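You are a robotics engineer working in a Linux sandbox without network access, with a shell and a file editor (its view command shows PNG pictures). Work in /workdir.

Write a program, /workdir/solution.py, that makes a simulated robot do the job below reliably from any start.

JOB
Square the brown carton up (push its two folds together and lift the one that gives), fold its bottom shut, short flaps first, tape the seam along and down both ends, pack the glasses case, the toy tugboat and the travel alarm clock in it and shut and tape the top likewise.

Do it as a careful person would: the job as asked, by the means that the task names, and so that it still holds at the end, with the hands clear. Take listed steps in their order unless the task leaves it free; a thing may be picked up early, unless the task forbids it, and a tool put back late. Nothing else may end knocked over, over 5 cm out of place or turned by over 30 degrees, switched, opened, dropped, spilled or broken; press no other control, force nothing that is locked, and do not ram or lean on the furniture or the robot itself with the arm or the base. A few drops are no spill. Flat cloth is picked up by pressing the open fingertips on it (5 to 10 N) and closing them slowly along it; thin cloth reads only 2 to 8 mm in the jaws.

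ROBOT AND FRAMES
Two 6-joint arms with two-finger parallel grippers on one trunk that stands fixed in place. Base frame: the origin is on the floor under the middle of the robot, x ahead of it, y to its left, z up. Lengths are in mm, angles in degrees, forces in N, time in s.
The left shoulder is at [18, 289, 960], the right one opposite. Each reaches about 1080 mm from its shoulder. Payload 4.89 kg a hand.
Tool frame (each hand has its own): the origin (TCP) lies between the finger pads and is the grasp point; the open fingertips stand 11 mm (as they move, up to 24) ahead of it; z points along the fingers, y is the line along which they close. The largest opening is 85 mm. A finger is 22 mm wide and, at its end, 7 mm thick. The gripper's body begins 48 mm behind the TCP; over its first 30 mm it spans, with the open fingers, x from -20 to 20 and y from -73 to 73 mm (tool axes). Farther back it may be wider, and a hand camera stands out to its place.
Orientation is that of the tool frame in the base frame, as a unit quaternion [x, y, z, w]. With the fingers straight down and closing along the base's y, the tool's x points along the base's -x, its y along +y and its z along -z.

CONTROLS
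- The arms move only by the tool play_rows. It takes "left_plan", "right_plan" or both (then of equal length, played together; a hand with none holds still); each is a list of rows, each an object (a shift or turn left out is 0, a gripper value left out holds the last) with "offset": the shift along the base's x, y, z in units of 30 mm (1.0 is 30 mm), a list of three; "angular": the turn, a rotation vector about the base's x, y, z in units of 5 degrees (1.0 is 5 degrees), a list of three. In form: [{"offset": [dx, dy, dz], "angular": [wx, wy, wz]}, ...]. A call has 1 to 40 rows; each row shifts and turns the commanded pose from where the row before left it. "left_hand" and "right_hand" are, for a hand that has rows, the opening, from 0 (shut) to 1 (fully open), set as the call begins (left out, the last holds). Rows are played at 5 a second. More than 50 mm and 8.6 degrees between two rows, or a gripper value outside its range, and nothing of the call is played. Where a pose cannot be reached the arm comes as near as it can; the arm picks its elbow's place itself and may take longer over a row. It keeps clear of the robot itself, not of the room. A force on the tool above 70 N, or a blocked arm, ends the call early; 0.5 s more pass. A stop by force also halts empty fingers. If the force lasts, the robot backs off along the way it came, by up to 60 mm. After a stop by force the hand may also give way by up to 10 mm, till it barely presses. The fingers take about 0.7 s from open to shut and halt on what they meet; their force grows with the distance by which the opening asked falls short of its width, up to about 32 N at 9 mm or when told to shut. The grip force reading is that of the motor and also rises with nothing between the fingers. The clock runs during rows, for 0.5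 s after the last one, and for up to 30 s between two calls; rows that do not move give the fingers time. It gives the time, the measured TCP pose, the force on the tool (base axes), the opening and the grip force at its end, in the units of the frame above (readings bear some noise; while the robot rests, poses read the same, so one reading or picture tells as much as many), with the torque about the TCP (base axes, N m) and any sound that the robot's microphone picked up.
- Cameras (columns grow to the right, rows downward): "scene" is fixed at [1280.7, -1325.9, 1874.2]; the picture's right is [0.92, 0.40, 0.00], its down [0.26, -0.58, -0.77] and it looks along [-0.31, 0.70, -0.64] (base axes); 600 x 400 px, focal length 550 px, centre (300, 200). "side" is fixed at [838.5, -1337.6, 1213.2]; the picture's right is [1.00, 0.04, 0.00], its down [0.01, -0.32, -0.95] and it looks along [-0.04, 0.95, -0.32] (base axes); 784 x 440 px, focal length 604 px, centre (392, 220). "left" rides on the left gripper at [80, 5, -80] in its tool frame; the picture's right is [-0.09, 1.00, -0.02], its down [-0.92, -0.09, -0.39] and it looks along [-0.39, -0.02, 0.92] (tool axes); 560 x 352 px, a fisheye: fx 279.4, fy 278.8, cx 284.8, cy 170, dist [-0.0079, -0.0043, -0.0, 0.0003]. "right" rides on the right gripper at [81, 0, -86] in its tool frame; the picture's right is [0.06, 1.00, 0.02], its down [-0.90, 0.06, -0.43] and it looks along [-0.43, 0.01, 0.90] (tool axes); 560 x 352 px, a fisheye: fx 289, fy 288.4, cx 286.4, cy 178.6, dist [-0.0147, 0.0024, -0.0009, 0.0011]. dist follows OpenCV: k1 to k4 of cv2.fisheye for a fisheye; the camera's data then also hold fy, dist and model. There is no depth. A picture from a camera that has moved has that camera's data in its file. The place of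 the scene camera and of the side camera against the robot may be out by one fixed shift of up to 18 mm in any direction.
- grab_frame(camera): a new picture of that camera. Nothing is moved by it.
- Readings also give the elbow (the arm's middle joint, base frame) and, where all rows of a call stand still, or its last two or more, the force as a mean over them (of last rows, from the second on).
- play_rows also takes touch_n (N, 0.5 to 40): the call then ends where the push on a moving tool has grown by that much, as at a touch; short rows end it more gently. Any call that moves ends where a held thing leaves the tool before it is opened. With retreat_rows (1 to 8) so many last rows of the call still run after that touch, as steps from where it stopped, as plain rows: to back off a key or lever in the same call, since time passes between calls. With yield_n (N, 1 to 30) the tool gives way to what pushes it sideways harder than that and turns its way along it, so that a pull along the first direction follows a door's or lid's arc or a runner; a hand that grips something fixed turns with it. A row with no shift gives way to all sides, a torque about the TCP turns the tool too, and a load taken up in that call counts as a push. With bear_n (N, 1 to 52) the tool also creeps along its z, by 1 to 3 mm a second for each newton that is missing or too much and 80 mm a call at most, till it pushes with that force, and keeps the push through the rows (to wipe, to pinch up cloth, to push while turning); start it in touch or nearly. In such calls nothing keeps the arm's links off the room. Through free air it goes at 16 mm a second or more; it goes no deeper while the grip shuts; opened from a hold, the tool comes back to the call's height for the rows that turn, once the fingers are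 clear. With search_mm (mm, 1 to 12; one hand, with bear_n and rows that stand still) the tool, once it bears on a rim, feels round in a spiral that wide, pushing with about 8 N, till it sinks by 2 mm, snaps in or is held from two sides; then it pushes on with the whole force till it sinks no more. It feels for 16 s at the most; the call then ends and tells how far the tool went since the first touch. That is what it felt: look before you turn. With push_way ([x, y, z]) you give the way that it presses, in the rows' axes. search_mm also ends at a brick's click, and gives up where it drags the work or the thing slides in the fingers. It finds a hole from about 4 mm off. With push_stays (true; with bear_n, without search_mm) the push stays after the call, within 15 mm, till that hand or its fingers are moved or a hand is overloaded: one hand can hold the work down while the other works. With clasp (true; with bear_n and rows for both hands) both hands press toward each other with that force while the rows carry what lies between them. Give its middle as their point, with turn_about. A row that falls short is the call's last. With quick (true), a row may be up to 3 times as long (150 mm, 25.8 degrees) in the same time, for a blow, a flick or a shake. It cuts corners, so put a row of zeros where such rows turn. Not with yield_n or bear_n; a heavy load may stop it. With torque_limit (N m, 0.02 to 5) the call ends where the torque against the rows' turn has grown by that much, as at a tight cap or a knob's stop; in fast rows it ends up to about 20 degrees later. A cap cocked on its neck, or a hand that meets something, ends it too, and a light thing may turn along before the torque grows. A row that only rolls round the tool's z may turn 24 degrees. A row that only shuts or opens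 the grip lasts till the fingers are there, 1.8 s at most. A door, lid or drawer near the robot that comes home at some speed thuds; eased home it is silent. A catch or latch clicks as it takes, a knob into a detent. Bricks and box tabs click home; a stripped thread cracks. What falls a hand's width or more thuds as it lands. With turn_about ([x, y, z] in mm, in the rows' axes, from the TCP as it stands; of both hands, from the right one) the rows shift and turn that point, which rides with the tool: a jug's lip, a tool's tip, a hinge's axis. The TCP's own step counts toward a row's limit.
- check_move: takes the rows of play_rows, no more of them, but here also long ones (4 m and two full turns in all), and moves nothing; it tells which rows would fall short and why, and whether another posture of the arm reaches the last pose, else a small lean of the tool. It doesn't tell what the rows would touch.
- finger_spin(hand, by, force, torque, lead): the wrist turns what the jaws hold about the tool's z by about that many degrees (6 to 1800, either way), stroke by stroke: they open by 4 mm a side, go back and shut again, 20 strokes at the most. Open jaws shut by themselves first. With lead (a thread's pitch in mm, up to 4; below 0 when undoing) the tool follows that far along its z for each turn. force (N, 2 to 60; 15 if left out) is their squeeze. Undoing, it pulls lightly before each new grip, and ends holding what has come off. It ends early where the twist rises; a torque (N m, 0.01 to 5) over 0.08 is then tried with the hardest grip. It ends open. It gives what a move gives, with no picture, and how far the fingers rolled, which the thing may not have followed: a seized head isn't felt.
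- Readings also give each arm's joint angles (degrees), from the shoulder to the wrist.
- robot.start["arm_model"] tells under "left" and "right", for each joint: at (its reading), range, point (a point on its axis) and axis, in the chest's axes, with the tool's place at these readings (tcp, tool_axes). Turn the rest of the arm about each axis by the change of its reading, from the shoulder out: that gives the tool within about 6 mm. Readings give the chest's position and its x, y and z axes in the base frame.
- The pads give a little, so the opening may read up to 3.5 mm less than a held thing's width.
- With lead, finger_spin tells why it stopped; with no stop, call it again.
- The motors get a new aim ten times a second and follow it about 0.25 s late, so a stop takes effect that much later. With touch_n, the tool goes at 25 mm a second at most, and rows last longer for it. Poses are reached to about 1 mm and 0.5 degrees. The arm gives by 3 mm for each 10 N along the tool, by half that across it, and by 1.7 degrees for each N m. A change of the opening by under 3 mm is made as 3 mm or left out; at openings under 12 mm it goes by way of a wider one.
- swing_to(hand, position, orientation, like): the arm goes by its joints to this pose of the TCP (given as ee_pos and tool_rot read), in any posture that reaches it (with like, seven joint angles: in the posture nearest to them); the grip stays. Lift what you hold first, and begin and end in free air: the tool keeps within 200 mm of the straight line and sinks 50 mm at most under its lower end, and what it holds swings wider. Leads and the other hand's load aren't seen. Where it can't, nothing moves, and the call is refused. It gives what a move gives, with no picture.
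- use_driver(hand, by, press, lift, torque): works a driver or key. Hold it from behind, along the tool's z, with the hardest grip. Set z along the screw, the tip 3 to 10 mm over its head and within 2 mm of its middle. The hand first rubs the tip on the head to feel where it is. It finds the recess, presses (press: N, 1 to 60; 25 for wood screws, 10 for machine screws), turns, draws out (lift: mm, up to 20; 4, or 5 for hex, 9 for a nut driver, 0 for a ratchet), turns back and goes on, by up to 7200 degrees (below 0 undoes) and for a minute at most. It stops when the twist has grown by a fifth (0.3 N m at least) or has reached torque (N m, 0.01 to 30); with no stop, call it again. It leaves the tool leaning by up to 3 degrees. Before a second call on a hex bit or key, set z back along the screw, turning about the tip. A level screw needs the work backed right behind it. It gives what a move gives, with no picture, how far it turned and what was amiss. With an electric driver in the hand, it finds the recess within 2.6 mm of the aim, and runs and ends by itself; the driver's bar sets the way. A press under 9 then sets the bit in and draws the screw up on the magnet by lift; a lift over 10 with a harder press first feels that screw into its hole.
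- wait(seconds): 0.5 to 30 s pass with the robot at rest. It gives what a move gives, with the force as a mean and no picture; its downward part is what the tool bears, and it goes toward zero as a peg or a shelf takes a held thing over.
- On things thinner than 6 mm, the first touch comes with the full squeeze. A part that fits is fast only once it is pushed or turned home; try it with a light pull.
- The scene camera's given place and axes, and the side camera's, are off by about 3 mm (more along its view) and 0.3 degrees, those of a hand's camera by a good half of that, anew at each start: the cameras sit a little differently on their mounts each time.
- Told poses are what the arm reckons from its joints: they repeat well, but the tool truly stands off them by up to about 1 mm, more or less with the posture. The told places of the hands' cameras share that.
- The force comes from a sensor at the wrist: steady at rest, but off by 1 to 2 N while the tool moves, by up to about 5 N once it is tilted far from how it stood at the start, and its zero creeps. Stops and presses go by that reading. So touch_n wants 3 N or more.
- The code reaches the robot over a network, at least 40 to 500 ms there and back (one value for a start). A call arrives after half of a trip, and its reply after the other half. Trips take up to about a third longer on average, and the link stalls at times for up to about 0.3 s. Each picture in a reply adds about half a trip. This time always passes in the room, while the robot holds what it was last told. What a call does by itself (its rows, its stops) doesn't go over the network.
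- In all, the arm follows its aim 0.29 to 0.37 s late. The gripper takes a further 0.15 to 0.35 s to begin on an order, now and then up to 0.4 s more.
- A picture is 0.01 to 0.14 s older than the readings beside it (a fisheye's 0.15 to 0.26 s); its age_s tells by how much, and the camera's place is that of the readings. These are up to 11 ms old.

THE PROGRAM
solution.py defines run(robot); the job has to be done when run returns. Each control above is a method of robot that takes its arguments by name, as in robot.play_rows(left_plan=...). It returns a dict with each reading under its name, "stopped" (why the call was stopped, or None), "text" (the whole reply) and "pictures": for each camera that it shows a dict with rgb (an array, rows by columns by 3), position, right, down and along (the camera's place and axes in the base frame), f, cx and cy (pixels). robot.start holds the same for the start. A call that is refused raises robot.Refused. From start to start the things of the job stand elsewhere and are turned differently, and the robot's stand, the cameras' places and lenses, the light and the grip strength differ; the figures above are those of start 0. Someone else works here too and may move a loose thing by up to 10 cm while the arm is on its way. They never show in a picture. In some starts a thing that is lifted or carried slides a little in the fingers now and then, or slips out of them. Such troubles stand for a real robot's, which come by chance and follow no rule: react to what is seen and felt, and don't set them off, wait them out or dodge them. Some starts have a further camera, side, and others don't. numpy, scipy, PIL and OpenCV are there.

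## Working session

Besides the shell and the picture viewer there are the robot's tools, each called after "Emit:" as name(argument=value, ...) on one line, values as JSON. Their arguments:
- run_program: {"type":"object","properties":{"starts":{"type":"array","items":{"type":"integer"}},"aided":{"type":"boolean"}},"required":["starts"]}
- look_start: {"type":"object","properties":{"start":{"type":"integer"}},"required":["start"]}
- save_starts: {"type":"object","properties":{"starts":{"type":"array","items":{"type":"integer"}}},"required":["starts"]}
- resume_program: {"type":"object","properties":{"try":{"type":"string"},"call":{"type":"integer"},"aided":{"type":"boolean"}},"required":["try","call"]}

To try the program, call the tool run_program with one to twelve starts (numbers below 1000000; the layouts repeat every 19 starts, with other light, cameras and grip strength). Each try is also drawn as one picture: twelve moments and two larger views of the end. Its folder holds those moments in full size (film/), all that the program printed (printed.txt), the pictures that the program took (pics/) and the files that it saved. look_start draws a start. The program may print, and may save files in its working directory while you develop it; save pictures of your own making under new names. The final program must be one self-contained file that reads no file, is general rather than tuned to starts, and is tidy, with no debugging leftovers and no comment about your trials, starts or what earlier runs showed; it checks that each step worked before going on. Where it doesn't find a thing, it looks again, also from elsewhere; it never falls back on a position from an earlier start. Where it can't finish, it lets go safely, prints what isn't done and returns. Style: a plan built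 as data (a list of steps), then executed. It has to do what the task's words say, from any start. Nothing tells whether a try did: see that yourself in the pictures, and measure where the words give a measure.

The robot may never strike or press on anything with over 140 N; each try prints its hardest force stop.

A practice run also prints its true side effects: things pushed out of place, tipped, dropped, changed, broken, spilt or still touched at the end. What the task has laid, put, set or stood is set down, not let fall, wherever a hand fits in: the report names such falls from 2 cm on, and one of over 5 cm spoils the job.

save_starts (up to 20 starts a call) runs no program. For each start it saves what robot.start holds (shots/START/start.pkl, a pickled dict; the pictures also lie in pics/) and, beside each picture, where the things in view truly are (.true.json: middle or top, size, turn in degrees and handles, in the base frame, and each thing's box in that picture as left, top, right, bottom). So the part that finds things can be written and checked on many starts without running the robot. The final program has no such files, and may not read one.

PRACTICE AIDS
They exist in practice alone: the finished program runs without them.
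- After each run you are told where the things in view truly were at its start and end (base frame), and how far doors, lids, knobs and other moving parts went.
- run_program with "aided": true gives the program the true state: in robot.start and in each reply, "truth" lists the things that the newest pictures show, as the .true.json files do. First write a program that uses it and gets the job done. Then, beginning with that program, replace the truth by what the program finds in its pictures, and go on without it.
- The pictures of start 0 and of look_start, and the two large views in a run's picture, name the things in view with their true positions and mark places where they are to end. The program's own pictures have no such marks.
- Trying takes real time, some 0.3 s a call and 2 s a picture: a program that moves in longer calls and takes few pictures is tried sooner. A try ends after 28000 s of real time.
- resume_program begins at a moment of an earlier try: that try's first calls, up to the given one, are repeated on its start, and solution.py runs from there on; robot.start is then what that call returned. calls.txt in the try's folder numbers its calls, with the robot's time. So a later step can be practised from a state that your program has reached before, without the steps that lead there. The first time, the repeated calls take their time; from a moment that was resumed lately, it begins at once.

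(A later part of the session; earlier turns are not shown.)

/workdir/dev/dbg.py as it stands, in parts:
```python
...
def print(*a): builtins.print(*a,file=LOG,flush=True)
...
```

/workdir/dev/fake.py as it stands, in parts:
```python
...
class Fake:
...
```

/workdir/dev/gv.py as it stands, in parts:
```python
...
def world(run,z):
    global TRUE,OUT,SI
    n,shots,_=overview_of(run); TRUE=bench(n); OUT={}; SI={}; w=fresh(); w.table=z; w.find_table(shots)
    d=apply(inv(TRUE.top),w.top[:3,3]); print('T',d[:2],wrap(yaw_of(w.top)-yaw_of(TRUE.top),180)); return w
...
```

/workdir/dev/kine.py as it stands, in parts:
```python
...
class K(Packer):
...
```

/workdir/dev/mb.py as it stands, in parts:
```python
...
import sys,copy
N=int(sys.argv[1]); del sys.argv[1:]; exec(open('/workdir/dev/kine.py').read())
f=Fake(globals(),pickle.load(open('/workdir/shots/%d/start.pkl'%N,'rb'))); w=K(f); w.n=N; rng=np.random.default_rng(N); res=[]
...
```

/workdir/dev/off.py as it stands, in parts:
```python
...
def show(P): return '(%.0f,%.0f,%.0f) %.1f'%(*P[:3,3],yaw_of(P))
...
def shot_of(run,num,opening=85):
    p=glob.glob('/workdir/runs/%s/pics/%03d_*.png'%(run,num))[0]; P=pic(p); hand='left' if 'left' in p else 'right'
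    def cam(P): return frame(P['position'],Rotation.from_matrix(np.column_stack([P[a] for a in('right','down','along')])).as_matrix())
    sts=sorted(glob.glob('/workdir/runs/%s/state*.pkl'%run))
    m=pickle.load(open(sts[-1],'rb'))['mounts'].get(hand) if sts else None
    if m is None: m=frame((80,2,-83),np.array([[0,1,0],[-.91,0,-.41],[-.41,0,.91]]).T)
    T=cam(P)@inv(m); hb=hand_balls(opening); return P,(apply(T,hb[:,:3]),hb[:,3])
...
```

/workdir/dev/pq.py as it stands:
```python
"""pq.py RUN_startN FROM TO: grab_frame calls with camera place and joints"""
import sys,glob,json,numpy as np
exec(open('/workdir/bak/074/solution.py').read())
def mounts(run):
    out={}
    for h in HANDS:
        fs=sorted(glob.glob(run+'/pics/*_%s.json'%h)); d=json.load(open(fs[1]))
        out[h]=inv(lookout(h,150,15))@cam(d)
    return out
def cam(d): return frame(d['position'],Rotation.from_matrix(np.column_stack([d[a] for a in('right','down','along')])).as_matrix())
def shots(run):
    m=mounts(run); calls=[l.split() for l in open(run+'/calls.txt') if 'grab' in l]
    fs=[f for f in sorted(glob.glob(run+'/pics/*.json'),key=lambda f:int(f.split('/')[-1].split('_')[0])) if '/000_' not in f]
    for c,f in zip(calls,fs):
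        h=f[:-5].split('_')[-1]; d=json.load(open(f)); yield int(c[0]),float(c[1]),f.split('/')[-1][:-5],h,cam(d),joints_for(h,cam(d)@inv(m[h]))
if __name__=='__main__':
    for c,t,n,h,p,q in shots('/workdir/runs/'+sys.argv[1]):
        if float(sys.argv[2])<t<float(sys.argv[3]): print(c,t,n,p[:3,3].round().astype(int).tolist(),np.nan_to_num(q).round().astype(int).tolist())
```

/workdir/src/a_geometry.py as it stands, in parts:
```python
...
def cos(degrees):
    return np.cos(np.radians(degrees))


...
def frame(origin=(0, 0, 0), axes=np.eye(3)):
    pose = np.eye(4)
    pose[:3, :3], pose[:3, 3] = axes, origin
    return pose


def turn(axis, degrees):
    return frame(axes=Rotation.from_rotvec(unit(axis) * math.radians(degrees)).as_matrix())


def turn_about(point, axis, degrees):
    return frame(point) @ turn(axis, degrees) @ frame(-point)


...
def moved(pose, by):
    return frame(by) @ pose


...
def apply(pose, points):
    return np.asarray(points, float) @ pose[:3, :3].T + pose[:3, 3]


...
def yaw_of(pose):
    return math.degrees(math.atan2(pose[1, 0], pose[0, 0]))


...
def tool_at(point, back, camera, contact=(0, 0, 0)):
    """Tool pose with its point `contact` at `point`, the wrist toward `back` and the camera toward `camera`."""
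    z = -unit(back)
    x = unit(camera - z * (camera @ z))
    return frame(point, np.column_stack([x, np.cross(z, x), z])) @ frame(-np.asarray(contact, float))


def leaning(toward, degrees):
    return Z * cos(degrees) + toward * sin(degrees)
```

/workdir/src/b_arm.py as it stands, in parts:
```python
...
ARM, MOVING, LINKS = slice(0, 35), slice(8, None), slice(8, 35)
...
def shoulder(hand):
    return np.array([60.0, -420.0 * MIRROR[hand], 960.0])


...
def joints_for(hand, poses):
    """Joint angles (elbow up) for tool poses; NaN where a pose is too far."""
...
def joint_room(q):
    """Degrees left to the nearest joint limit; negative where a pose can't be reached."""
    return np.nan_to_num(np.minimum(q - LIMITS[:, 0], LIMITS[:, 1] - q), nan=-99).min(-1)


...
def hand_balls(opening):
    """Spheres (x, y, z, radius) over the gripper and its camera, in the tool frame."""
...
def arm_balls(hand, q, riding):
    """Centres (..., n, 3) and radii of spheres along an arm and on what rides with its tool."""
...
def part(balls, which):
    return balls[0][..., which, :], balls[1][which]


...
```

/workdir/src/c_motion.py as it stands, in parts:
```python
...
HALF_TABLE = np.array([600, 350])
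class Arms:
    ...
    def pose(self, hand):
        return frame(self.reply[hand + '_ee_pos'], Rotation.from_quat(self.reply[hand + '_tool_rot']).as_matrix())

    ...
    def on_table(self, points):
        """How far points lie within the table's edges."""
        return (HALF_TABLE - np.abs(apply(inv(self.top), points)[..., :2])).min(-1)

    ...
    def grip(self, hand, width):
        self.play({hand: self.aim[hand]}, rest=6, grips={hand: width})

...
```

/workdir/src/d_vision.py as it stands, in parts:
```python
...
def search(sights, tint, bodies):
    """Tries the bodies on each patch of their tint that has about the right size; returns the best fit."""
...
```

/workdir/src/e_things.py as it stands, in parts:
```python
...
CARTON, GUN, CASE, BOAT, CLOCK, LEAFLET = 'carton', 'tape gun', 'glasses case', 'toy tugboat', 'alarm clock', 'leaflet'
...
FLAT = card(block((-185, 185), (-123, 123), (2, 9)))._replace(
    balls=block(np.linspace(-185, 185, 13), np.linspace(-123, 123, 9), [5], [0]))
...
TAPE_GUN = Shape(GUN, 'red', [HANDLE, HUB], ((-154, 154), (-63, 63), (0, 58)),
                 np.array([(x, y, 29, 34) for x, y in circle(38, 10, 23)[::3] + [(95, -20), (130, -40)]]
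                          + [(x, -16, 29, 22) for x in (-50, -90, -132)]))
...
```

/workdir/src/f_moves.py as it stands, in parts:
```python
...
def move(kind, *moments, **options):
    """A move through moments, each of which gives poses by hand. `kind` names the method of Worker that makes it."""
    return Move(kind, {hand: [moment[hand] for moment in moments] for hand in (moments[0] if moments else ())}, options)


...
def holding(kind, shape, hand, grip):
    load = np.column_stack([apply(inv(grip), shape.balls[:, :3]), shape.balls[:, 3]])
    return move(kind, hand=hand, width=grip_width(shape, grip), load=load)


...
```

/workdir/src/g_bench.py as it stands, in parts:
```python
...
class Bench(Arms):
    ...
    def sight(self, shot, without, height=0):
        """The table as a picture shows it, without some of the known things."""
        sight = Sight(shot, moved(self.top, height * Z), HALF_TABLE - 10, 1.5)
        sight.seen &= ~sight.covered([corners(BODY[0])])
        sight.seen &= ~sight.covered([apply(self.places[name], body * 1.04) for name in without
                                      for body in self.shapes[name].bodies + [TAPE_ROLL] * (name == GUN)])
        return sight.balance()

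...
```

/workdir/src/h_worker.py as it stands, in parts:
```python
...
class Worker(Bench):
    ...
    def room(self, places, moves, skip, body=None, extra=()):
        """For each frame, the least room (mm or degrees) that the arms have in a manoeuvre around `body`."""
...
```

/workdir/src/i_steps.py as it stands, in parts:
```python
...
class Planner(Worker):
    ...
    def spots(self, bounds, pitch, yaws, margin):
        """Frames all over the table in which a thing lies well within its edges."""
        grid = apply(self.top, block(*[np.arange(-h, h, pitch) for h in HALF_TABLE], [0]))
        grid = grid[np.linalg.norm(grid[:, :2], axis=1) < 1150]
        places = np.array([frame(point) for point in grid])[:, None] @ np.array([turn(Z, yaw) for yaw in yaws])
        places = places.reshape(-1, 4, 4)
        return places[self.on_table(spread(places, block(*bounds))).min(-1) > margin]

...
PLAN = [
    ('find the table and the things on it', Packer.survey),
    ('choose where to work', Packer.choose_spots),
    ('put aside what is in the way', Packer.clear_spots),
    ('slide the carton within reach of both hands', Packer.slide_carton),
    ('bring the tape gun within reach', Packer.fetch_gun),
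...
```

View /tmp/a.png

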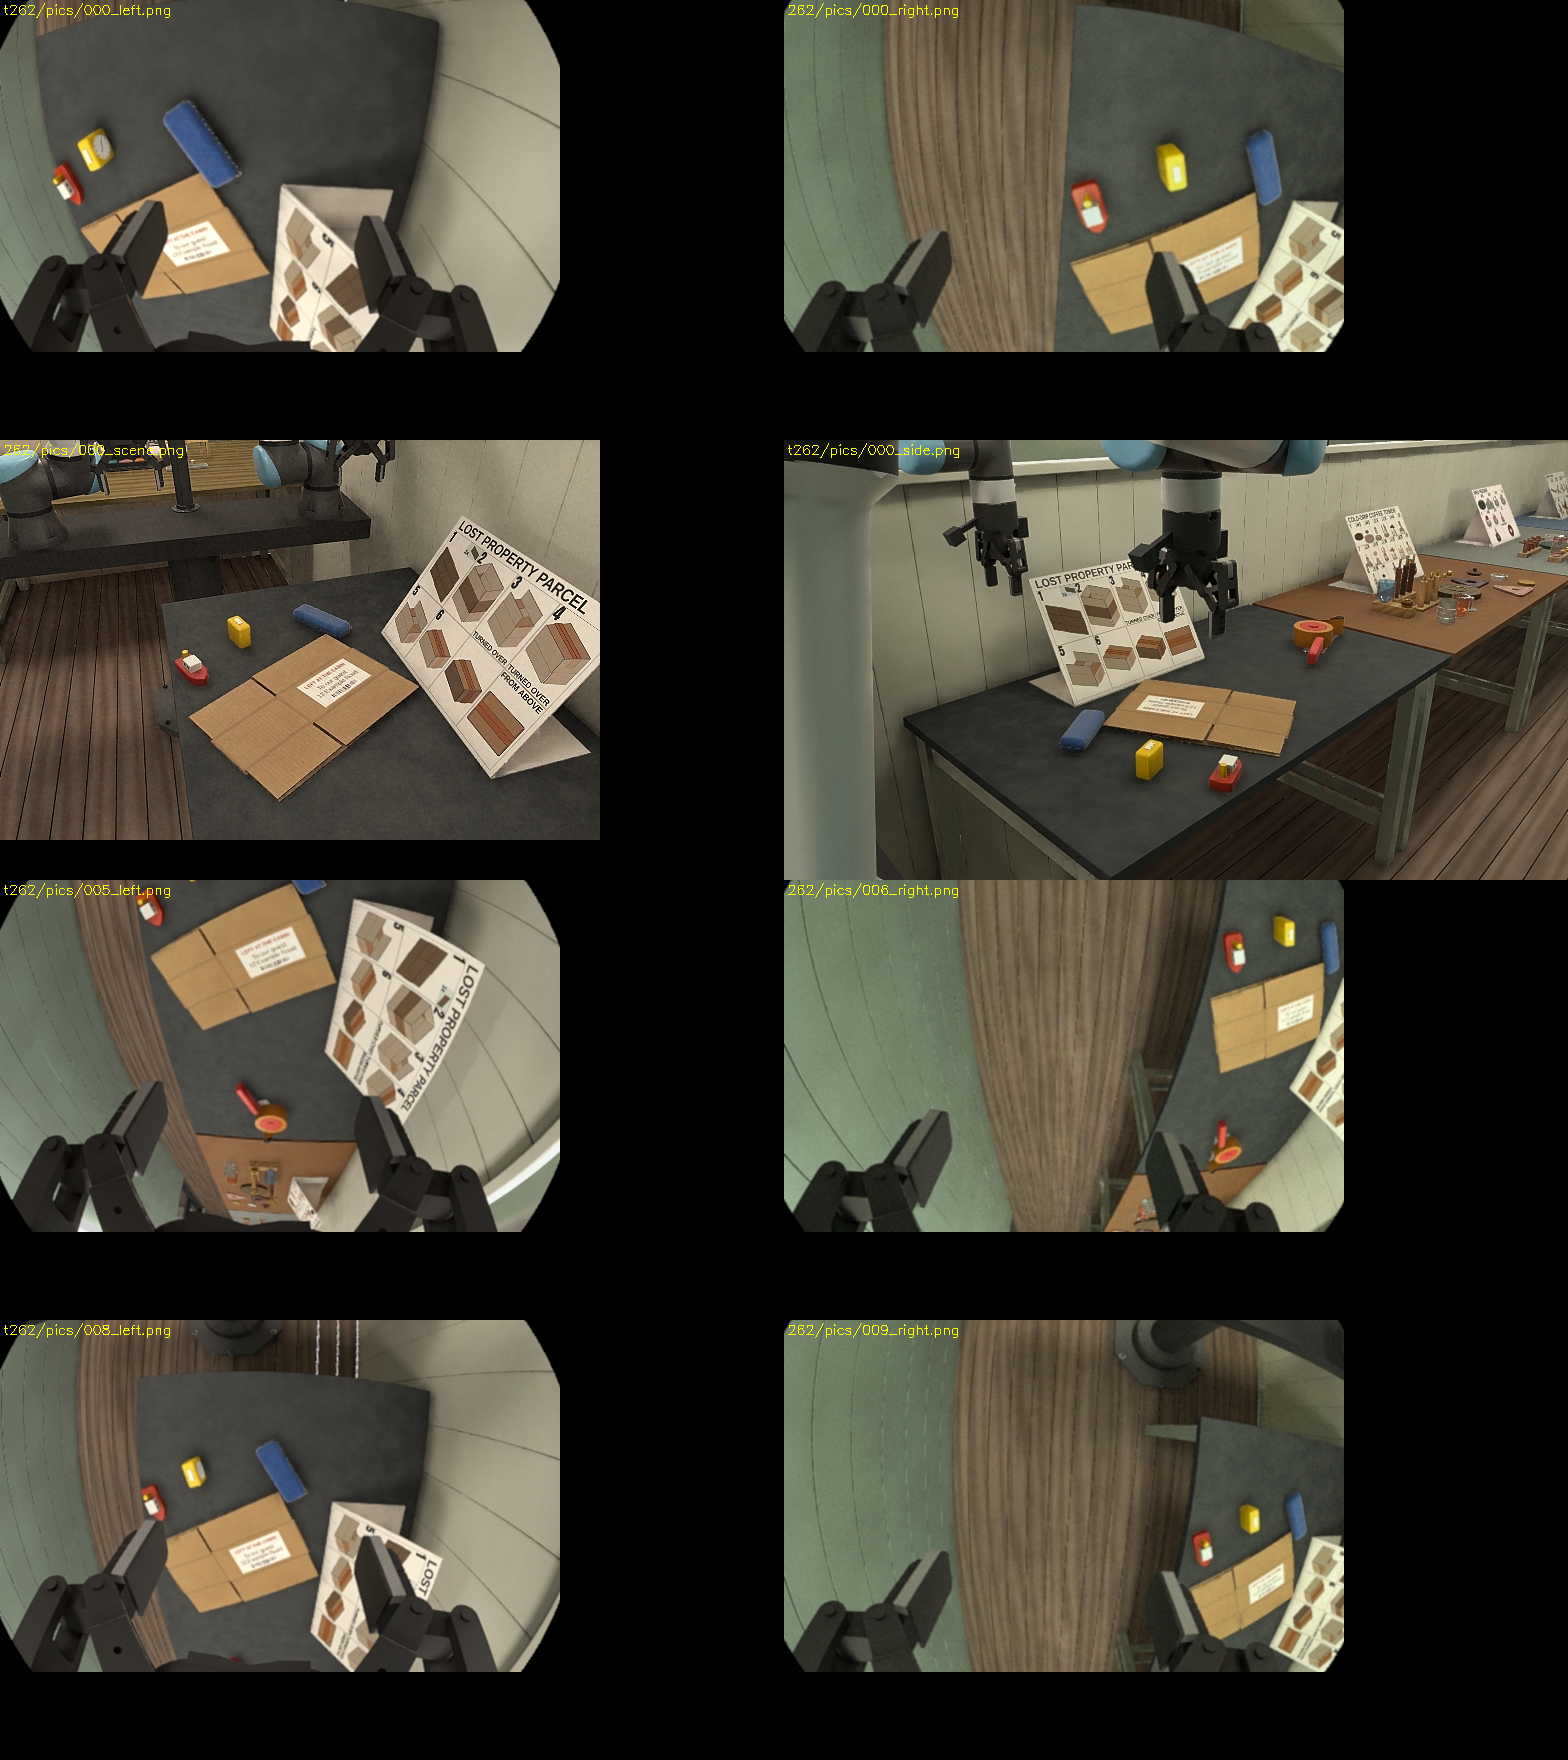

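```bash
cd /workdir && ls -d runs/*start{15,34,53,110,205,224,243,262} 2>/dev/null; cat dev/gv.py; cat > /tmp/l15.py <<'E'
import sys; sys.path.insert(0,'/workdir/dev')
from pq import *
from PIL import Image
import pickle
L=pickle.load(open('/workdir/data/layouts.pkl','rb'))[15]; print({k:(np.round(v,1).tolist() if np.size(v)<8 else '...') for k,v in L.items()})
def load(f):
    d=json.load(open(f)); d={k:(np.array(v) if isinstance(v,list) else v) for k,v in d.items()}; d['rgb']=np.array(Image.open(f[:-5]+'.png').convert('RGB')); return d
for run in sorted(glob.glob('/workdir/runs/*')):
    if int(run.split('start')[-1])%19!=15 or int(run.split('/')[-1][:3])<58: continue
    print(run,[(n,p[:3,3].round().astype(int).tolist()) for c,t,n,h,p,q in shots(run) if p[0,3]>950][:4])
E
python3 /tmp/l15.py
```

```text
runs/036_start110
runs/058_start205
runs/062_start15
runs/063_start224
runs/064_start243
runs/074_start262
"""gun fit on given pictures of a run: gv.py RUN z num..."""
exec(open('/workdir/dev/vis3.py').read().split("for a in sys.argv")[0])
def world(run,z):
    global TRUE,OUT,SI
    n,shots,_=overview_of(run); TRUE=bench(n); OUT={}; SI={}; w=fresh(); w.table=z; w.find_table(shots)
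    d=apply(inv(TRUE.top),w.top[:3,3]); print('T',d[:2],wrap(yaw_of(w.top)-yaw_of(TRUE.top),180)); return w
if __name__=='__main__':
    run=sys.argv[1]; w=world(run,float(sys.argv[2])); ims=[]
    for num in sys.argv[3:]:
        s=w.sight(shot_of(run,int(num)),[]); fs=[(search([s],sh.tint,sh.bodies),sh) for sh in w.forms[GUN]]
        print(num,['%s q%.2f c%.0f'%(show(f.pose) if f.pose is not None else None,f.quality,f.cover) for f,_ in fs]); f,sh=max(fs,key=lambda p:p[0].quality)
        im=np.vstack(paint(s,sh.tint,[apply(f.pose,b) for b in sh.bodies])).reshape(2,*s.seen.shape,3)
        c=np.int32(s.cast(apply(f.pose,HUB)).mean(0)); im=np.pad(im,((0,0),(150,150),(150,150),(0,0)))[:,c[1]:c[1]+300,c[0]:c[0]+300]
        ims.append(np.vstack(im))
    Image.fromarray(np.hstack(ims)).save('/tmp/a.png')Traceback (most recent call last):
    return a.size
           ^^^^^^
AttributeError: 'tuple' object has no attribute 'size'

During handling of the above exception, another exception occurred:

Traceback (most recent call last):
  File "/tmp/l15.py", line 5, in <module>
    L=pickle.load(open('/workdir/data/layouts.pkl','rb'))[15]; print({k:(np.round(v,1).tolist() if np.size(v)<8 else '...') for k,v in L.items()})
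                                                                                                   ~~~~~~~^^^
ValueError: setting an array element with a sequence. The requested array has an inhomogeneous shape after 1 dimensions. The detected shape was (2,) + inhomogeneous part.
```

```bash
cd /workdir && cat dev/vis3.py | head -40; grep -h "gun" runs/062_start15/log.txt runs/058_start205/log.txt | head -8 | cut -c1-200; cat > /tmp/l15.py <<'E'
import sys; sys.path.insert(0,'/workdir/dev')
from pq import *
for run in sorted(glob.glob('/workdir/runs/*')):
    if int(run.split('start')[-1])%19!=15 or int(run.split('/')[-1][:3])<63: continue
    print(run,[(n,p[:3,3].round().astype(int).tolist()) for c,t,n,h,p,q in shots(run) if p[0,3]>950][:4])
E
python3 /tmp/l15.py; cat kine.sh; cat dev/kine.py; cat dev/fake.py
```

```text
"""survey test on all overview sets: level, outline, things. args: data numbers or run names; I=1 draws"""
exec(open('/workdir/dev/off.py').read())
import os
def seen(w,name,fits,sights):
    f,shape=fits[0] if name==GUN else max(fits,key=lambda p:(p[0].quality>0.35,p[0].cover)); T=TRUE.places[name]; k=[p[1] is shape for p in fits].index(True); SI[name]=sights
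    e=(999,0) if f.pose is None else (np.linalg.norm((f.pose-T)[:2,3]),wrap(yaw_of(f.pose)-yaw_of(T),180))
    OUT[name]='%s%s %.2f %.0f/%.0f'%(name.split()[-1][:4],'*'*k,f.quality,*e) if f.quality<0.62 or e[0]>10 or abs(e[1])>8 else '.'
    if name==GUN: OUT['g']='G%.2f/%.2f'%tuple(p[0].quality for p in fits)
def overview_of(a):
    if a.isdigit():
        D=pickle.load(open('/workdir/data/%s.pkl'%a,'rb')); n=int(a)%19; shots=[]
        for tag,cam,p,t,aim,op in D:
            if tag in('down','ahead') and cam in HANDS:
                B=[arm_balls(d[1],joints_for(d[1],d[4]),hand_balls(85)) for d in D if d[0]==tag and d[1] in HANDS]; shots.append((tag,(p,tuple(map(np.concatenate,zip(*B))))))
        z=[x for d in D for x in (d[3].get('things',d[3]) if isinstance(d[3],dict) else d[3]) if x['name']=='glasses case'][0]['centre'][2]-16
        return n,[s for t,s in sorted(shots,key=lambda s:s[0])],z
    n=int(a.split('start')[1])%19; files=[p for p in sorted(glob.glob('/workdir/runs/%s/pics/*t.png'%a)) if '000_' not in p][:4]; shots=[]
    for k,p in enumerate(files):
        B=[arm_balls(h,joints_for(h,lookout(h,*[(150,15),(0,-10)][k//2])),hand_balls(85)) for h in HANDS]; shots.append((pic(p),tuple(map(np.concatenate,zip(*B)))))
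    try: z=pickle.load(open('/workdir/runs/%s/state01.pkl'%a,'rb'))['table']
    except Exception: z=718
    return n,shots,z
for a in sys.argv[1:]:
    n,shots,z=overview_of(a); TRUE=bench(n); lv=table_level(shots); line='%s dz%+.0f'%(a,lv-z)
    for level in ([lv] if os.environ.get('L') else [z]):
        w=fresh(); w.table=level; OUT={}; SI={}; w.find_table(shots)
        d=apply(inv(TRUE.top),w.top[:3,3]); line+=' | T %.0f,%.0f %.0f '%(d[0],d[1],wrap(yaw_of(w.top)-yaw_of(TRUE.top),180))+' '.join(OUT.values())
    print(line,flush=True)
    if os.environ.get('I'):
        name={'l':LEAFLET,'c':CARTON}[os.environ['I']]; sh=w.shapes[name]
        im=np.hstack([np.vstack(paint(s,sh.tint,[apply(w.places[name],b) for b in sh.bodies] if name in w.places else [])) for s in SI[name]]); Image.fromarray(cv2.resize(im,None,fx=.42,fy=.42,interpolation=cv2.INTER_AREA)).save('/tmp/a.png')
  find gun (1349,218) 26  0.61/6536
  find gun (1366,223) 25  0.92/8324
4 bring the tape gun within reach t298.6
  locate gun (1365,223) 26 err -2 -0 -0 0.99/4932
  locate gun (1362,222) 26 err 2 -1 -0 1.00/4171
TROUBLE the tape gun lies out of reach t557
  TRUTH  box [590.0, 78.0, 895.0] 145.0 case [499.0, 466.0, 745.0] -120.0; tugboat [589.0, 439.0, 751.0] 75.0; clock [1015.0, 276.0, 756.0] 121.0; leaflet [878.0, 473.0, 862.0] 1.0; gun [1364.0, 222.0
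  locate gun (1363,223) 26 err 0 -1 -0 1.00/3404
/workdir/runs/063_start224 [('094_left', [1011, 271, 1005]), ('123_left', [1032, 125, 998]), ('205_left', [1033, 124, 1108]), ('212_left', [1031, 126, 1109])]
/workdir/runs/064_start243 [('115_left', [1015, 276, 1005]), ('144_left', [1019, 276, 1108])]
/workdir/runs/074_start262 [('098_left', [1016, 276, 1005]), ('214_left', [1030, 123, 1109]), ('221_left', [971, 282, 1033]), ('226_left', [1028, 122, 1109])]
#!/bin/bash
cd /workdir; A=(${@:-$(seq 0 18)}); echo ${A[@]} | tr ' ' '\n' | OMP_NUM_THREADS=1 OPENBLAS_NUM_THREADS=1 xargs -P2 -n1 python3 dev/kine.py 2>&1 | grep -v "^ \|^Traceback" | sort -n | uniq
"""Kinematic run of the whole plan on a true layout (no pictures, no forces)."""
exec(open('/workdir/dev/off.py').read())
sys.path.insert(0,'/workdir/dev'); from fake import Fake
def trace(*a): pass
class K(Packer):
    def survey(s):
        bench(s.n,s)
        for h in HANDS:
            p=s.robot.start['pictures'][h]; s.mounts[h]=inv(s.pose(h))@frame(p['position'],Rotation.from_matrix(np.column_stack([p[a] for a in('right','down','along')])).as_matrix())
        s.play({h:lookout(h) for h in HANDS}); s.sighted=os.environ.get('EYE','left right').split()
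    def shot(s,h): s.eye=(s.pose(h)@s.mounts[h])[:3,3]
    def sight(s,*a): return None
    def recognise(s,name,sights,least):
        if name==CARTON:
            s.note(name,s.places[name],s.forms[name][0]); F=s.forms[name]
            if len(F)>1 and F[0] is not F[1]:
                v=Sight.__new__(Sight); v.plane,v.half,v.cell=s.top,HALF_TABLE,1.5; v.eye=apply(inv(s.top),s.eye); v.seen=np.zeros((int(s.half[1]/.75),int(s.half[0]/.75)))
                a,b=(v.covered([apply(s.places[name],x) for x in f.bodies]) for f in F); print('x%d'%((a^b).sum()/100))
        return True
    def feel(s,ways,force,stiffness,step=10): s.glide(ways)
    def land(s,ways): s.glide(ways)
    def roll(s,ways,**k): s.glide(ways)
    def is_taped(s,top):
        for end in (s.places[CARTON]@turn(Z,90-90*MIRROR[h]) for h in reversed(s.sighted)): s.look(box_around(end, ((40, HALF_LENGTH), (-60, 60), (top - 70, top))), 25,dict.fromkeys(HANDS,end[:3,0]),(45,55))
        return True
    def is_packed(s,name):
        place=s.locate(CARTON); s.look(s.things[CARTON], 50, {hand: MIRROR[hand] * place[:3, 0] for hand in HANDS}, (0, 15)); return True
    def dwell(s,*a,**k): pass
    def gauge(s,*a,**k): pass
    def hear(s,*a,**k): pass
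    def verify(s,*a,**k): pass
    def take(s,_,hand,width,load): s.grip(hand,width); s.load[hand]=load
def px(p): return np.int32(np.stack([(750-p[...,1])*0.22,(1500-p[...,0])*0.22],-1))
def draw(w,first):
    im=np.full((300,390,3),255,'u1'); h=w.half
    def hull(pts): return cv2.convexHull(px(pts))
    cv2.fillConvexPoly(im,hull(apply(w.top,block((-h[0],h[0]),(-h[1],h[1]),[0]))),(215,215,215))
    for b in w.allres: cv2.fillConvexPoly(im,hull(corners(b)),(170,230,170))
    C={LEAFLET:(100,100,100),CARTON:(60,120,180),CASE:(200,60,0),BOAT:(0,0,200),CLOCK:(0,190,190),GUN:(0,100,255)}
    for n,c in C.items():
        for B in FIRST[n].bodies:
            cv2.polylines(im,[hull(apply(first[n],B))],True,c)
            cv2.fillConvexPoly(im,hull(apply(w.mid[n],B)),c)
    if w.work_spot is not None: cv2.polylines(im,[hull(apply(w.work_spot,standing(50,0).bodies[0]))],True,(0,0,0))
    cv2.putText(im,str(w.n),(3,16),0,0.6,(0,0,0),2); cv2.imwrite('/tmp/k%02d.png'%w.n,im)
import io,contextlib,os
for n in map(int,sys.argv[1:]):
    f=Fake(globals(),pickle.load(open('/workdir/shots/%d/start.pkl'%n,'rb'))); w=K(f); w.n=n; t=time.time(); out=io.StringIO(); res='ok'; w.allres=[]
    with contextlib.redirect_stdout(out):
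        for i,(text,step,*a) in enumerate(PLAN):
            try: step=getattr(K,step.__name__); step(w,*a)
            except Trouble as e: res='FAIL %s: %s'%(text,e); break
            finally:
                if i==0: first=dict(w.places)
                if i==1: w.allres=sum(w.reserved.values(),[])
                if i<=4: w.mid=dict(w.places)
    draw(w,first)
    L=[l.strip() for l in out.getvalue().split('\n') if l and 'locate' not in l and 'arms gap' not in l]
    print(n,res,'sim %.0f cpu %.0f'%(f.t,time.time()-t),'; '.join(L).replace('.  ',' ').replace('. ',' ') if os.environ.get('V') else '',flush=True)
"""Kinematics-only stand-in for the robot, for dry runs."""
import numpy as np
from scipy.spatial.transform import Rotation
class Fake:
    class Refused(Exception): pass
    def __init__(s,G,state):
        s.G=G; s.start=state; s.t=0; s.n=0
        s.P={h:G['frame'](state[h+'_ee_pos'],Rotation.from_quat(state[h+'_tool_rot']).as_matrix()) for h in('left','right')}
        s.o={h:state[h+'_opening'] for h in s.P}
    def reply(s,text='',stopped=None):
        r={'time':s.t,'text':text,'stopped':stopped,'pictures':{},'truth':[]}
        for h,P in s.P.items():
            r.update({h+'_ee_pos':list(P[:3,3].round(1)),h+'_tool_rot':list(Rotation.from_matrix(P[:3,:3]).as_quat()),h+'_contact_force':[0,0,0],h+'_moment':[0,0,0],h+'_opening':s.o[h],h+'_gripper_force':0,h+'_joint angles':list(np.insert(s.G['joints_for'](h,P),2,0))})
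        return r
    def wait(s,seconds): s.t+=seconds; return s.reply()
    def grab_frame(s,camera): return {'pictures':{},'truth':[]}
    def play_rows(s,**k):
        G=s.G; H=[h for h in s.P if h+'_plan' in k]; s.n+=1
        for h in H:
            if h+'_hand' in k: s.o[h]=85*k[h+'_hand']
        for i in range(len(k[H[0]+'_plan'])):
            q0={h:G['joints_for'](h,s.P[h]) for h in s.P}
            for h in H:
                r=k[h+'_plan'][i]; assert np.linalg.norm(r['offset'])*30<=50 and np.linalg.norm(r['angular'])*5<=8.6
                s.P[h]=G['frame'](s.P[h][:3,3]+30*np.array(r['offset']),Rotation.from_rotvec(5*np.array(r['angular']),degrees=True).as_matrix()@s.P[h][:3,:3])
            q={h:G['joints_for'](h,s.P[h]) for h in s.P}; B={h:G['arm_balls'](h,q[h],G['hand_balls'](s.o[h])) for h in s.P}
            for h in H:
                if G['joint_room'](q[h])<-3 or np.abs(q[h]-q0[h]).max()>45: return s.reply('%s hand out of reach: joints %s -> %s'%(h,q0[h].round(),q[h].round()))
                if G['own_gap'](B[h])<0: return s.reply('%s hand out of reach: body %s'%(h,q[h].round()))
            g=G['ball_gap'](B['left'],B['right'])
            if g<10: print('   [fake] arms gap %.0f'%g)
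            s.t+=0.2
        s.t+=0.7
        return s.reply()grep: runs/062_start15/log.txt: No such file or directory
```

```bash
cd /workdir && cat dev/off.py | head -40; cat > /tmp/l15.py <<'E'
import sys; sys.argv=['x']; __name__='m'
exec(open('/workdir/dev/gv.py').read())
for run,z,nums in (('063_start224',None,(123,205,212)),('074_start262',729,(214,226))):
    if z is None:
        z=json.load(open('/workdir/runs/%s/pics/205_left.json'%run))['position'][2]-1109+729
    w=world(run,z)
    for num in nums:
        s=w.sight(shot_of(run,num),[]); f=search([s],'red',TAPE_GUN.bodies)
        P=apply(f.pose,[(-153,-6,47),(-153,-26,47),(-138,-16,47),(38,10,55)])
        print(run,num,f.pose[:3,3].round(),round(yaw_of(f.pose)),round(f.quality,2),np.linalg.norm((P-shoulder('left'))[:,:2],axis=1).round())
E
python3 /tmp/l15.py
```

```text
"""offline helpers: load core, make a Bench without robot"""
import sys,glob,json,pickle,time
from PIL import Image
for f in sorted(glob.glob('/workdir/src/*.py')): exec(compile(open(f).read(),f,'exec'))
np.set_printoptions(suppress=True,precision=1,linewidth=160)
LAY=pickle.load(open('/workdir/data/layouts.pkl','rb'))
TN={LEAFLET:'leaflet',GUN:'red tape gun',CARTON:'brown carton',CASE:'glasses case',BOAT:'toy tugboat',CLOCK:'travel alarm clock'}
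def pic(path):
    d=json.load(open(path[:-4]+'.json')); d={k:(np.array(v) if isinstance(v,list) else v) for k,v in d.items()}; d['rgb']=np.array(Image.open(path).convert('RGB')); return d
def noballs(): return (np.array([[0,0,-5000.]]),np.array([1.]))
def show(P): return '(%.0f,%.0f,%.0f) %.1f'%(*P[:3,3],yaw_of(P))
def bench(n,w=None):
    w=fresh(w); L=LAY[n]; w.top,w.half=L['table']; w.table=w.top[2,3]
    if w.half[0]<w.half[1]: w.top,w.half=w.top@turn(Z,90),w.half[::-1]
    for k,t in TN.items():
        P=L[t]
        if k==CARTON: P=P@frame(75*X)
        if k==CLOCK: P=P@turn(Z,90)
        w.note(k,P)
    side=np.sign(apply(inv(w.top),w.places[LEAFLET][:3,3])[1])
    w.things['wall']=(w.top@frame((0,side*(w.half[1]+200),0)),np.array([2500,200,2000]))
    return w
def explain(w,place,moves,skip,body=None,lim=15):
    balls={}
    for i,(fl,moment) in enumerate(postures(place[None],moves)):
        balls.update({h:arm_balls(h,*p) for h,p in moment.items()}); g={}
        if len(balls)==2:
            (a,ra),(b,rb)=balls['left'],balls['right']; d=np.linalg.norm(a[0][:,None]-b[0][None],axis=-1)-ra[:,None]-rb; d[:35]-=15; d[:,:35]-=15; d[35:,35:]=99
            g['apart%s'%(tuple(int(x) for x in np.unravel_index(np.nan_to_num(d).argmin(),d.shape)),)]=d.min()
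        for h in moment:
            q=moment[h][0][0]; jr=np.nan_to_num(np.minimum(q-LIMITS[:,0],LIMITS[:,1]-q),nan=-99); g[h[0]+'.q%d'%(jr.argmin()+1)]=jr.min()
            c,r=part(balls[h],LINKS); g[h[0]+'.own']=own_gap(balls[h])[0]; g[h[0]+'.table']=(c[0,:,2]-r).min()-w.table
            for n,b in w.things.items():
                if n not in skip: g[h[0]+'.'+n]=box_gap(part(balls[h],MOVING),b)[0]
            if body: g[h[0]+'.body']=box_gap((c,r),box_around(place,body.bounds))[0]
        s=' '.join('%s=%.0f'%kv for kv in g.items() if kv[1]<lim)
        if s: print('  ',i,'F' if fl else '',s)
KNOWN=SHAPES+[a for p in PLAN for a in p if isinstance(a,Shape)]+FALLEN_GUNS
def dec(s): return KNOWN[s] if isinstance(s,int) else Shape(*s)
FIRST={s.name:s for s in SHAPES[::-1]}Traceback (most recent call last):
  File "/tmp/l15.py", line 6, in <module>
    w=world(run,z)
  File "<string>", line 5, in world
  File "/workdir/src/g_bench.py", line 202, in find_table
    missing = self.find_all(shots)
  File "/workdir/src/g_bench.py", line 175, in find_all
    if self.spot(name, shots, found, 0.35):
       ~~~~~~~~~^^^^^^^^^^^^^^^^^^^^^^^^^^
  File "/workdir/src/g_bench.py", line 147, in spot
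    return any(self.recognise(name, [view(shot, without) for shot in shots], least) for view in views)
  File "/workdir/src/g_bench.py", line 147, in <genexpr>
    return any(self.recognise(name, [view(shot, without) for shot in shots], least) for view in views)
               ~~~~~~~~~~~~~~^^^^^^^^^^^^^^^^^^^^^^^^^^^^^^^^^^^^^^^^^^^^^^^^^^^^^^
  File "/workdir/src/g_bench.py", line 131, in recognise
    seen(self, name, fits, sights)  # DEBUG
    ~~~~^^^^^^^^^^^^^^^^^^^^^^^^^^
  File "<string>", line 8, in seen
TypeError: not enough arguments for format string
```

```bash
cd /workdir && sed -i "s|if name==GUN: OUT\['g'\]='G%.2f/%.2f'%tuple(p\[0\].quality for p in fits)|if name==GUN: OUT['g']='G'+'/'.join('%.2f'%p[0].quality for p in fits)|" dev/vis3.py && cat >> /tmp/l15.py <<'E'
# reach of the case's tip for several overlaps
for along in (-54,-62,-70,-76):
    best=(0,)
    for lean in range(-90,-39,10):
      g=tool_at((along,0,26),leaning(X,lean),X)
      for roll in (90,78,65,45,0):
        for pitch in range(0,30,2):
          for side in (-1,1):
            s=turn(Y,pitch)@turn(X,-roll*side)@frame((-68,-20*side,12*cos(roll)-16))@g
            R=np.arange(1150,1260,3.)
            T=np.array([[frame(shoulder('left')*(1,1,0)+(r,0,729+47))@turn(Z,yaw)@s for yaw in range(-60,61,6)] for r in R]) if False else None
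            base=np.array([turn(Z,yaw)@s for yaw in range(-60,61,6)]); T=np.repeat(base[None],len(R),0); T[...,:3,3]+=shoulder('left')*(1,1,0)+(0,0,776); T[...,0,3]+=R[:,None]
            q=joints_for('left',T); ok=joint_room(q)>0
            if ok.any():
                c,r=part(arm_balls('left',q[ok],hand_balls(52)),MOVING); ok[ok]=(c[...,2]-r).min(-1)>729
            if ok.any(): best=max(best,(R[ok.any(1)].max(),lean,roll,pitch,side))
    print(along,best)
E
python3 /tmp/l15.py
```

```text
T [-5.  -2.5] 0.0
063_start224 123 [1373.  223.  728.] 26 1.0 [1208. 1221. 1226. 1354.]
063_start224 205 [1369.  226.  728.] 26 1.0 [1205. 1217. 1223. 1350.]
063_start224 212 [1369.  225.  728.] 26 1.0 [1205. 1217. 1223. 1349.]
T [0.  2.5] 0.0
074_start262 214 [1361.  223.  729.] 26 1.0 [1197. 1210. 1215. 1342.]
074_start262 226 [1361.  224.  729.] 26 1.0 [1198. 1210. 1215. 1342.]
-54 (np.float64(1195.0), -50, 0, 0, 1)
-62 (np.float64(1204.0), -60, 0, 6, 1)
-70 (np.float64(1213.0), -60, 0, 6, 1)
-76 (np.float64(1219.0), -60, 0, 6, 1)
```

```bash
cd /workdir; sed -n 40,60p dev/off.py; cat > /tmp/k.py <<'E'
import sys; sys.argv=['x']
exec(open('/workdir/dev/kine.py').read())
n=15
f=Fake(globals(),pickle.load(open('/workdir/shots/%d/start.pkl'%n,'rb'))); w=K(f); w.n=n
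for text,step,*a in PLAN[:4]: getattr(K,step.__name__)(w,*a)
print(show(w.top),{k:show(v) for k,v in w.places.items()})
def scoop(hand,grip,tilt=15):
    held=turn_about(-185*X,Y,-tilt)@grip
    arc=[{hand:frame((turn_about(-185*X,Y,-a)@grip)[:3,3],held[:3,:3])} for a in np.linspace(0,tilt,4)]
    out=moved(arc[0][hand],-60*grip[:3,2])
    return [move('fly',{hand:moved(out,110*Z)},opening=40),move('glide',{hand:out}),move('creep',arc[0]),move('glide',*arc),holding('take',FLAT,hand,grip),move('glide',{hand:moved(held,75*Z)})]
places=w.spots(np.zeros((3,2)),20,range(0,360,5),45)
places=places[w.on_table(places[:,:3,3])<140]
slab=(moved(w.top,-100*Z),np.array([*HALF_TABLE,100]))
for yaw in (0,-12,-25):
  for y in (0,25):
    for cam in (1,-1):
        g=tool_at((173,y,9),apply(turn(Z,yaw),X),cam*Y)
        r=w.room(places,scoop('left',g,18),[CARTON],None,[slab]); k=np.argmax(r)
        print(yaw,y,cam,(r>0).sum(),(r>8).sum(),r[k].round(),show(places[k]),w.on_table(places[k][:3,3]).round(),joints_for('left',places[k]@g).round())
for yaw in (0,-12,-25):
    for cam in (1,-1):
        g=tool_at((173,0,9),apply(turn(Z,yaw),X),cam*Y); out=[]
        for pitch in (16,20,24,28,32):
            s=turn(Z,180)@turn(Y,-pitch)@frame(185*X)@g
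            R=np.arange(1300,1460,3.)
            base=np.array([turn(Z,a)@s for a in range(-15,16,3)]); T=np.repeat(base[None],len(R),0); T[...,:3,3]+=shoulder('left')*(1,1,0)+(0,0,w.table+55); T[...,0,3]+=R[:,None]
            out.append(R[(joint_room(joints_for('left',T))>3).any(1)].max())
        print(yaw,cam,np.array(out))
E
python3 /tmp/k.py
```

```text
FIRST={s.name:s for s in SHAPES[::-1]}
def seen(*a): pass
def fresh(w=None):
    w=w or Packer.__new__(Packer); w.things={}; w.places={}; w.shapes=dict(FIRST); w.doubts={}; w.forms={shape.name: [each for each in SHAPES if each.name == shape.name] for shape in SHAPES}; return w
def load(run,step):
    w=fresh(); d=pickle.load(open('/workdir/runs/%s/state%02d.pkl'%(run,step),'rb'))
    if 'forms' in d: d['shapes']={k:dec(v) for k,v in d['shapes'].items()}; d['forms']={k:[dec(s) for s in v] for k,v in d['forms'].items()}
    else: del d['shapes']
    w.__dict__.update(d); return w
def shot_of(run,num,opening=85):
    p=glob.glob('/workdir/runs/%s/pics/%03d_*.png'%(run,num))[0]; P=pic(p); hand='left' if 'left' in p else 'right'
    def cam(P): return frame(P['position'],Rotation.from_matrix(np.column_stack([P[a] for a in('right','down','along')])).as_matrix())
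    sts=sorted(glob.glob('/workdir/runs/%s/state*.pkl'%run))
    m=pickle.load(open(sts[-1],'rb'))['mounts'].get(hand) if sts else None
    if m is None: m=frame((80,2,-83),np.array([[0,1,0],[-.91,0,-.41],[-.41,0,.91]]).T)
    T=cam(P)@inv(m); hb=hand_balls(opening); return P,(apply(T,hb[:,:3]),hb[:,3])
def paint(s,tint,bodies=()):
    v=s.shows(tint); im=np.uint8(np.clip(np.exp(s.colour)*70,0,255))*s.seen[...,None]; m=np.uint8(127+127*v)[...,None].repeat(3,-1)
    for b in bodies:
        for a in (im,m): cv2.polylines(a,[np.int32(s.cast(b).round())],True,(0,255,0))
    return im,m
  work [592.  79. 729.] -35 2.76
  flat [571. 108. 729.] 120 0.11
  park glasses case right [500. 436. 729.] -135 0.76
  park toy tugboat left [985. 303. 729.] 60 1.65
  park alarm clock left [437. 524. 729.] -90 1.75
(986,263,729) 2.0 {'leaflet': '(878,473,729) 1.0', 'tape gun': '(1364,222,729) 26.0', 'carton': '(571,108,729) 120.0', 'glasses case': '(500,436,729) -135.0', 'toy tugboat': '(985,303,729) 60.0', 'alarm clock': '(437,524,729) -90.0'}
0 0 1 124 50 17.0 (556,-23,729) -125.0 80.0 [ 62.  nan  nan  nan 153. -90.]
0 0 -1 123 50 17.0 (556,-23,729) -125.0 80.0 [ 62.  nan  nan  nan 153.  90.]
0 25 1 135 53 17.0 (494,15,729) -120.0 100.0 [ 63.  93.  11.  14. 147. -90.]
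0 25 -1 132 53 17.0 (494,15,729) -120.0 100.0 [ 63.  93.  11.  14. 147.  90.]
-12 0 1 141 49 16.0 (514,16,729) -110.0 120.0 [ 61.  94.   9.  13. 151. -90.]
-12 0 -1 141 49 16.0 (514,16,729) -110.0 120.0 [ 61.  94.   9.  13. 151.  90.]
-12 25 1 128 41 16.0 (454,34,729) -105.0 60.0 [ 62.  97.   3.  10. 145. -90.]
-12 25 -1 127 41 16.0 (454,34,729) -105.0 60.0 [ 62.  97.   3.  10. 145.  90.]
-25 0 1 122 28 12.0 (494,35,729) -100.0 100.0 [ 61.  86.  26.  22. 154. -90.]
-25 0 -1 121 28 12.0 (494,35,729) -100.0 100.0 [ 61.  86.  26.  22. 154.  90.]
-25 25 1 124 27 12.0 (454,34,729) -95.0 60.0 [ 60.  nan  nan  nan 150. -90.]
-25 25 -1 121 27 12.0 (454,34,729) -95.0 60.0 [ 60.  nan  nan  nan 150.  90.]
0 1 [1420. 1417. 1411. 1396. 1378.]
0 -1 [1420. 1417. 1411. 1396. 1378.]
-12 1 [1417. 1414. 1408. 1396. 1378.]
-12 -1 [1417. 1414. 1408. 1396. 1378.]
-25 1 [1408. 1405. 1399. 1387. 1369.]
-25 -1 [1408. 1405. 1399. 1387. 1369.]
```

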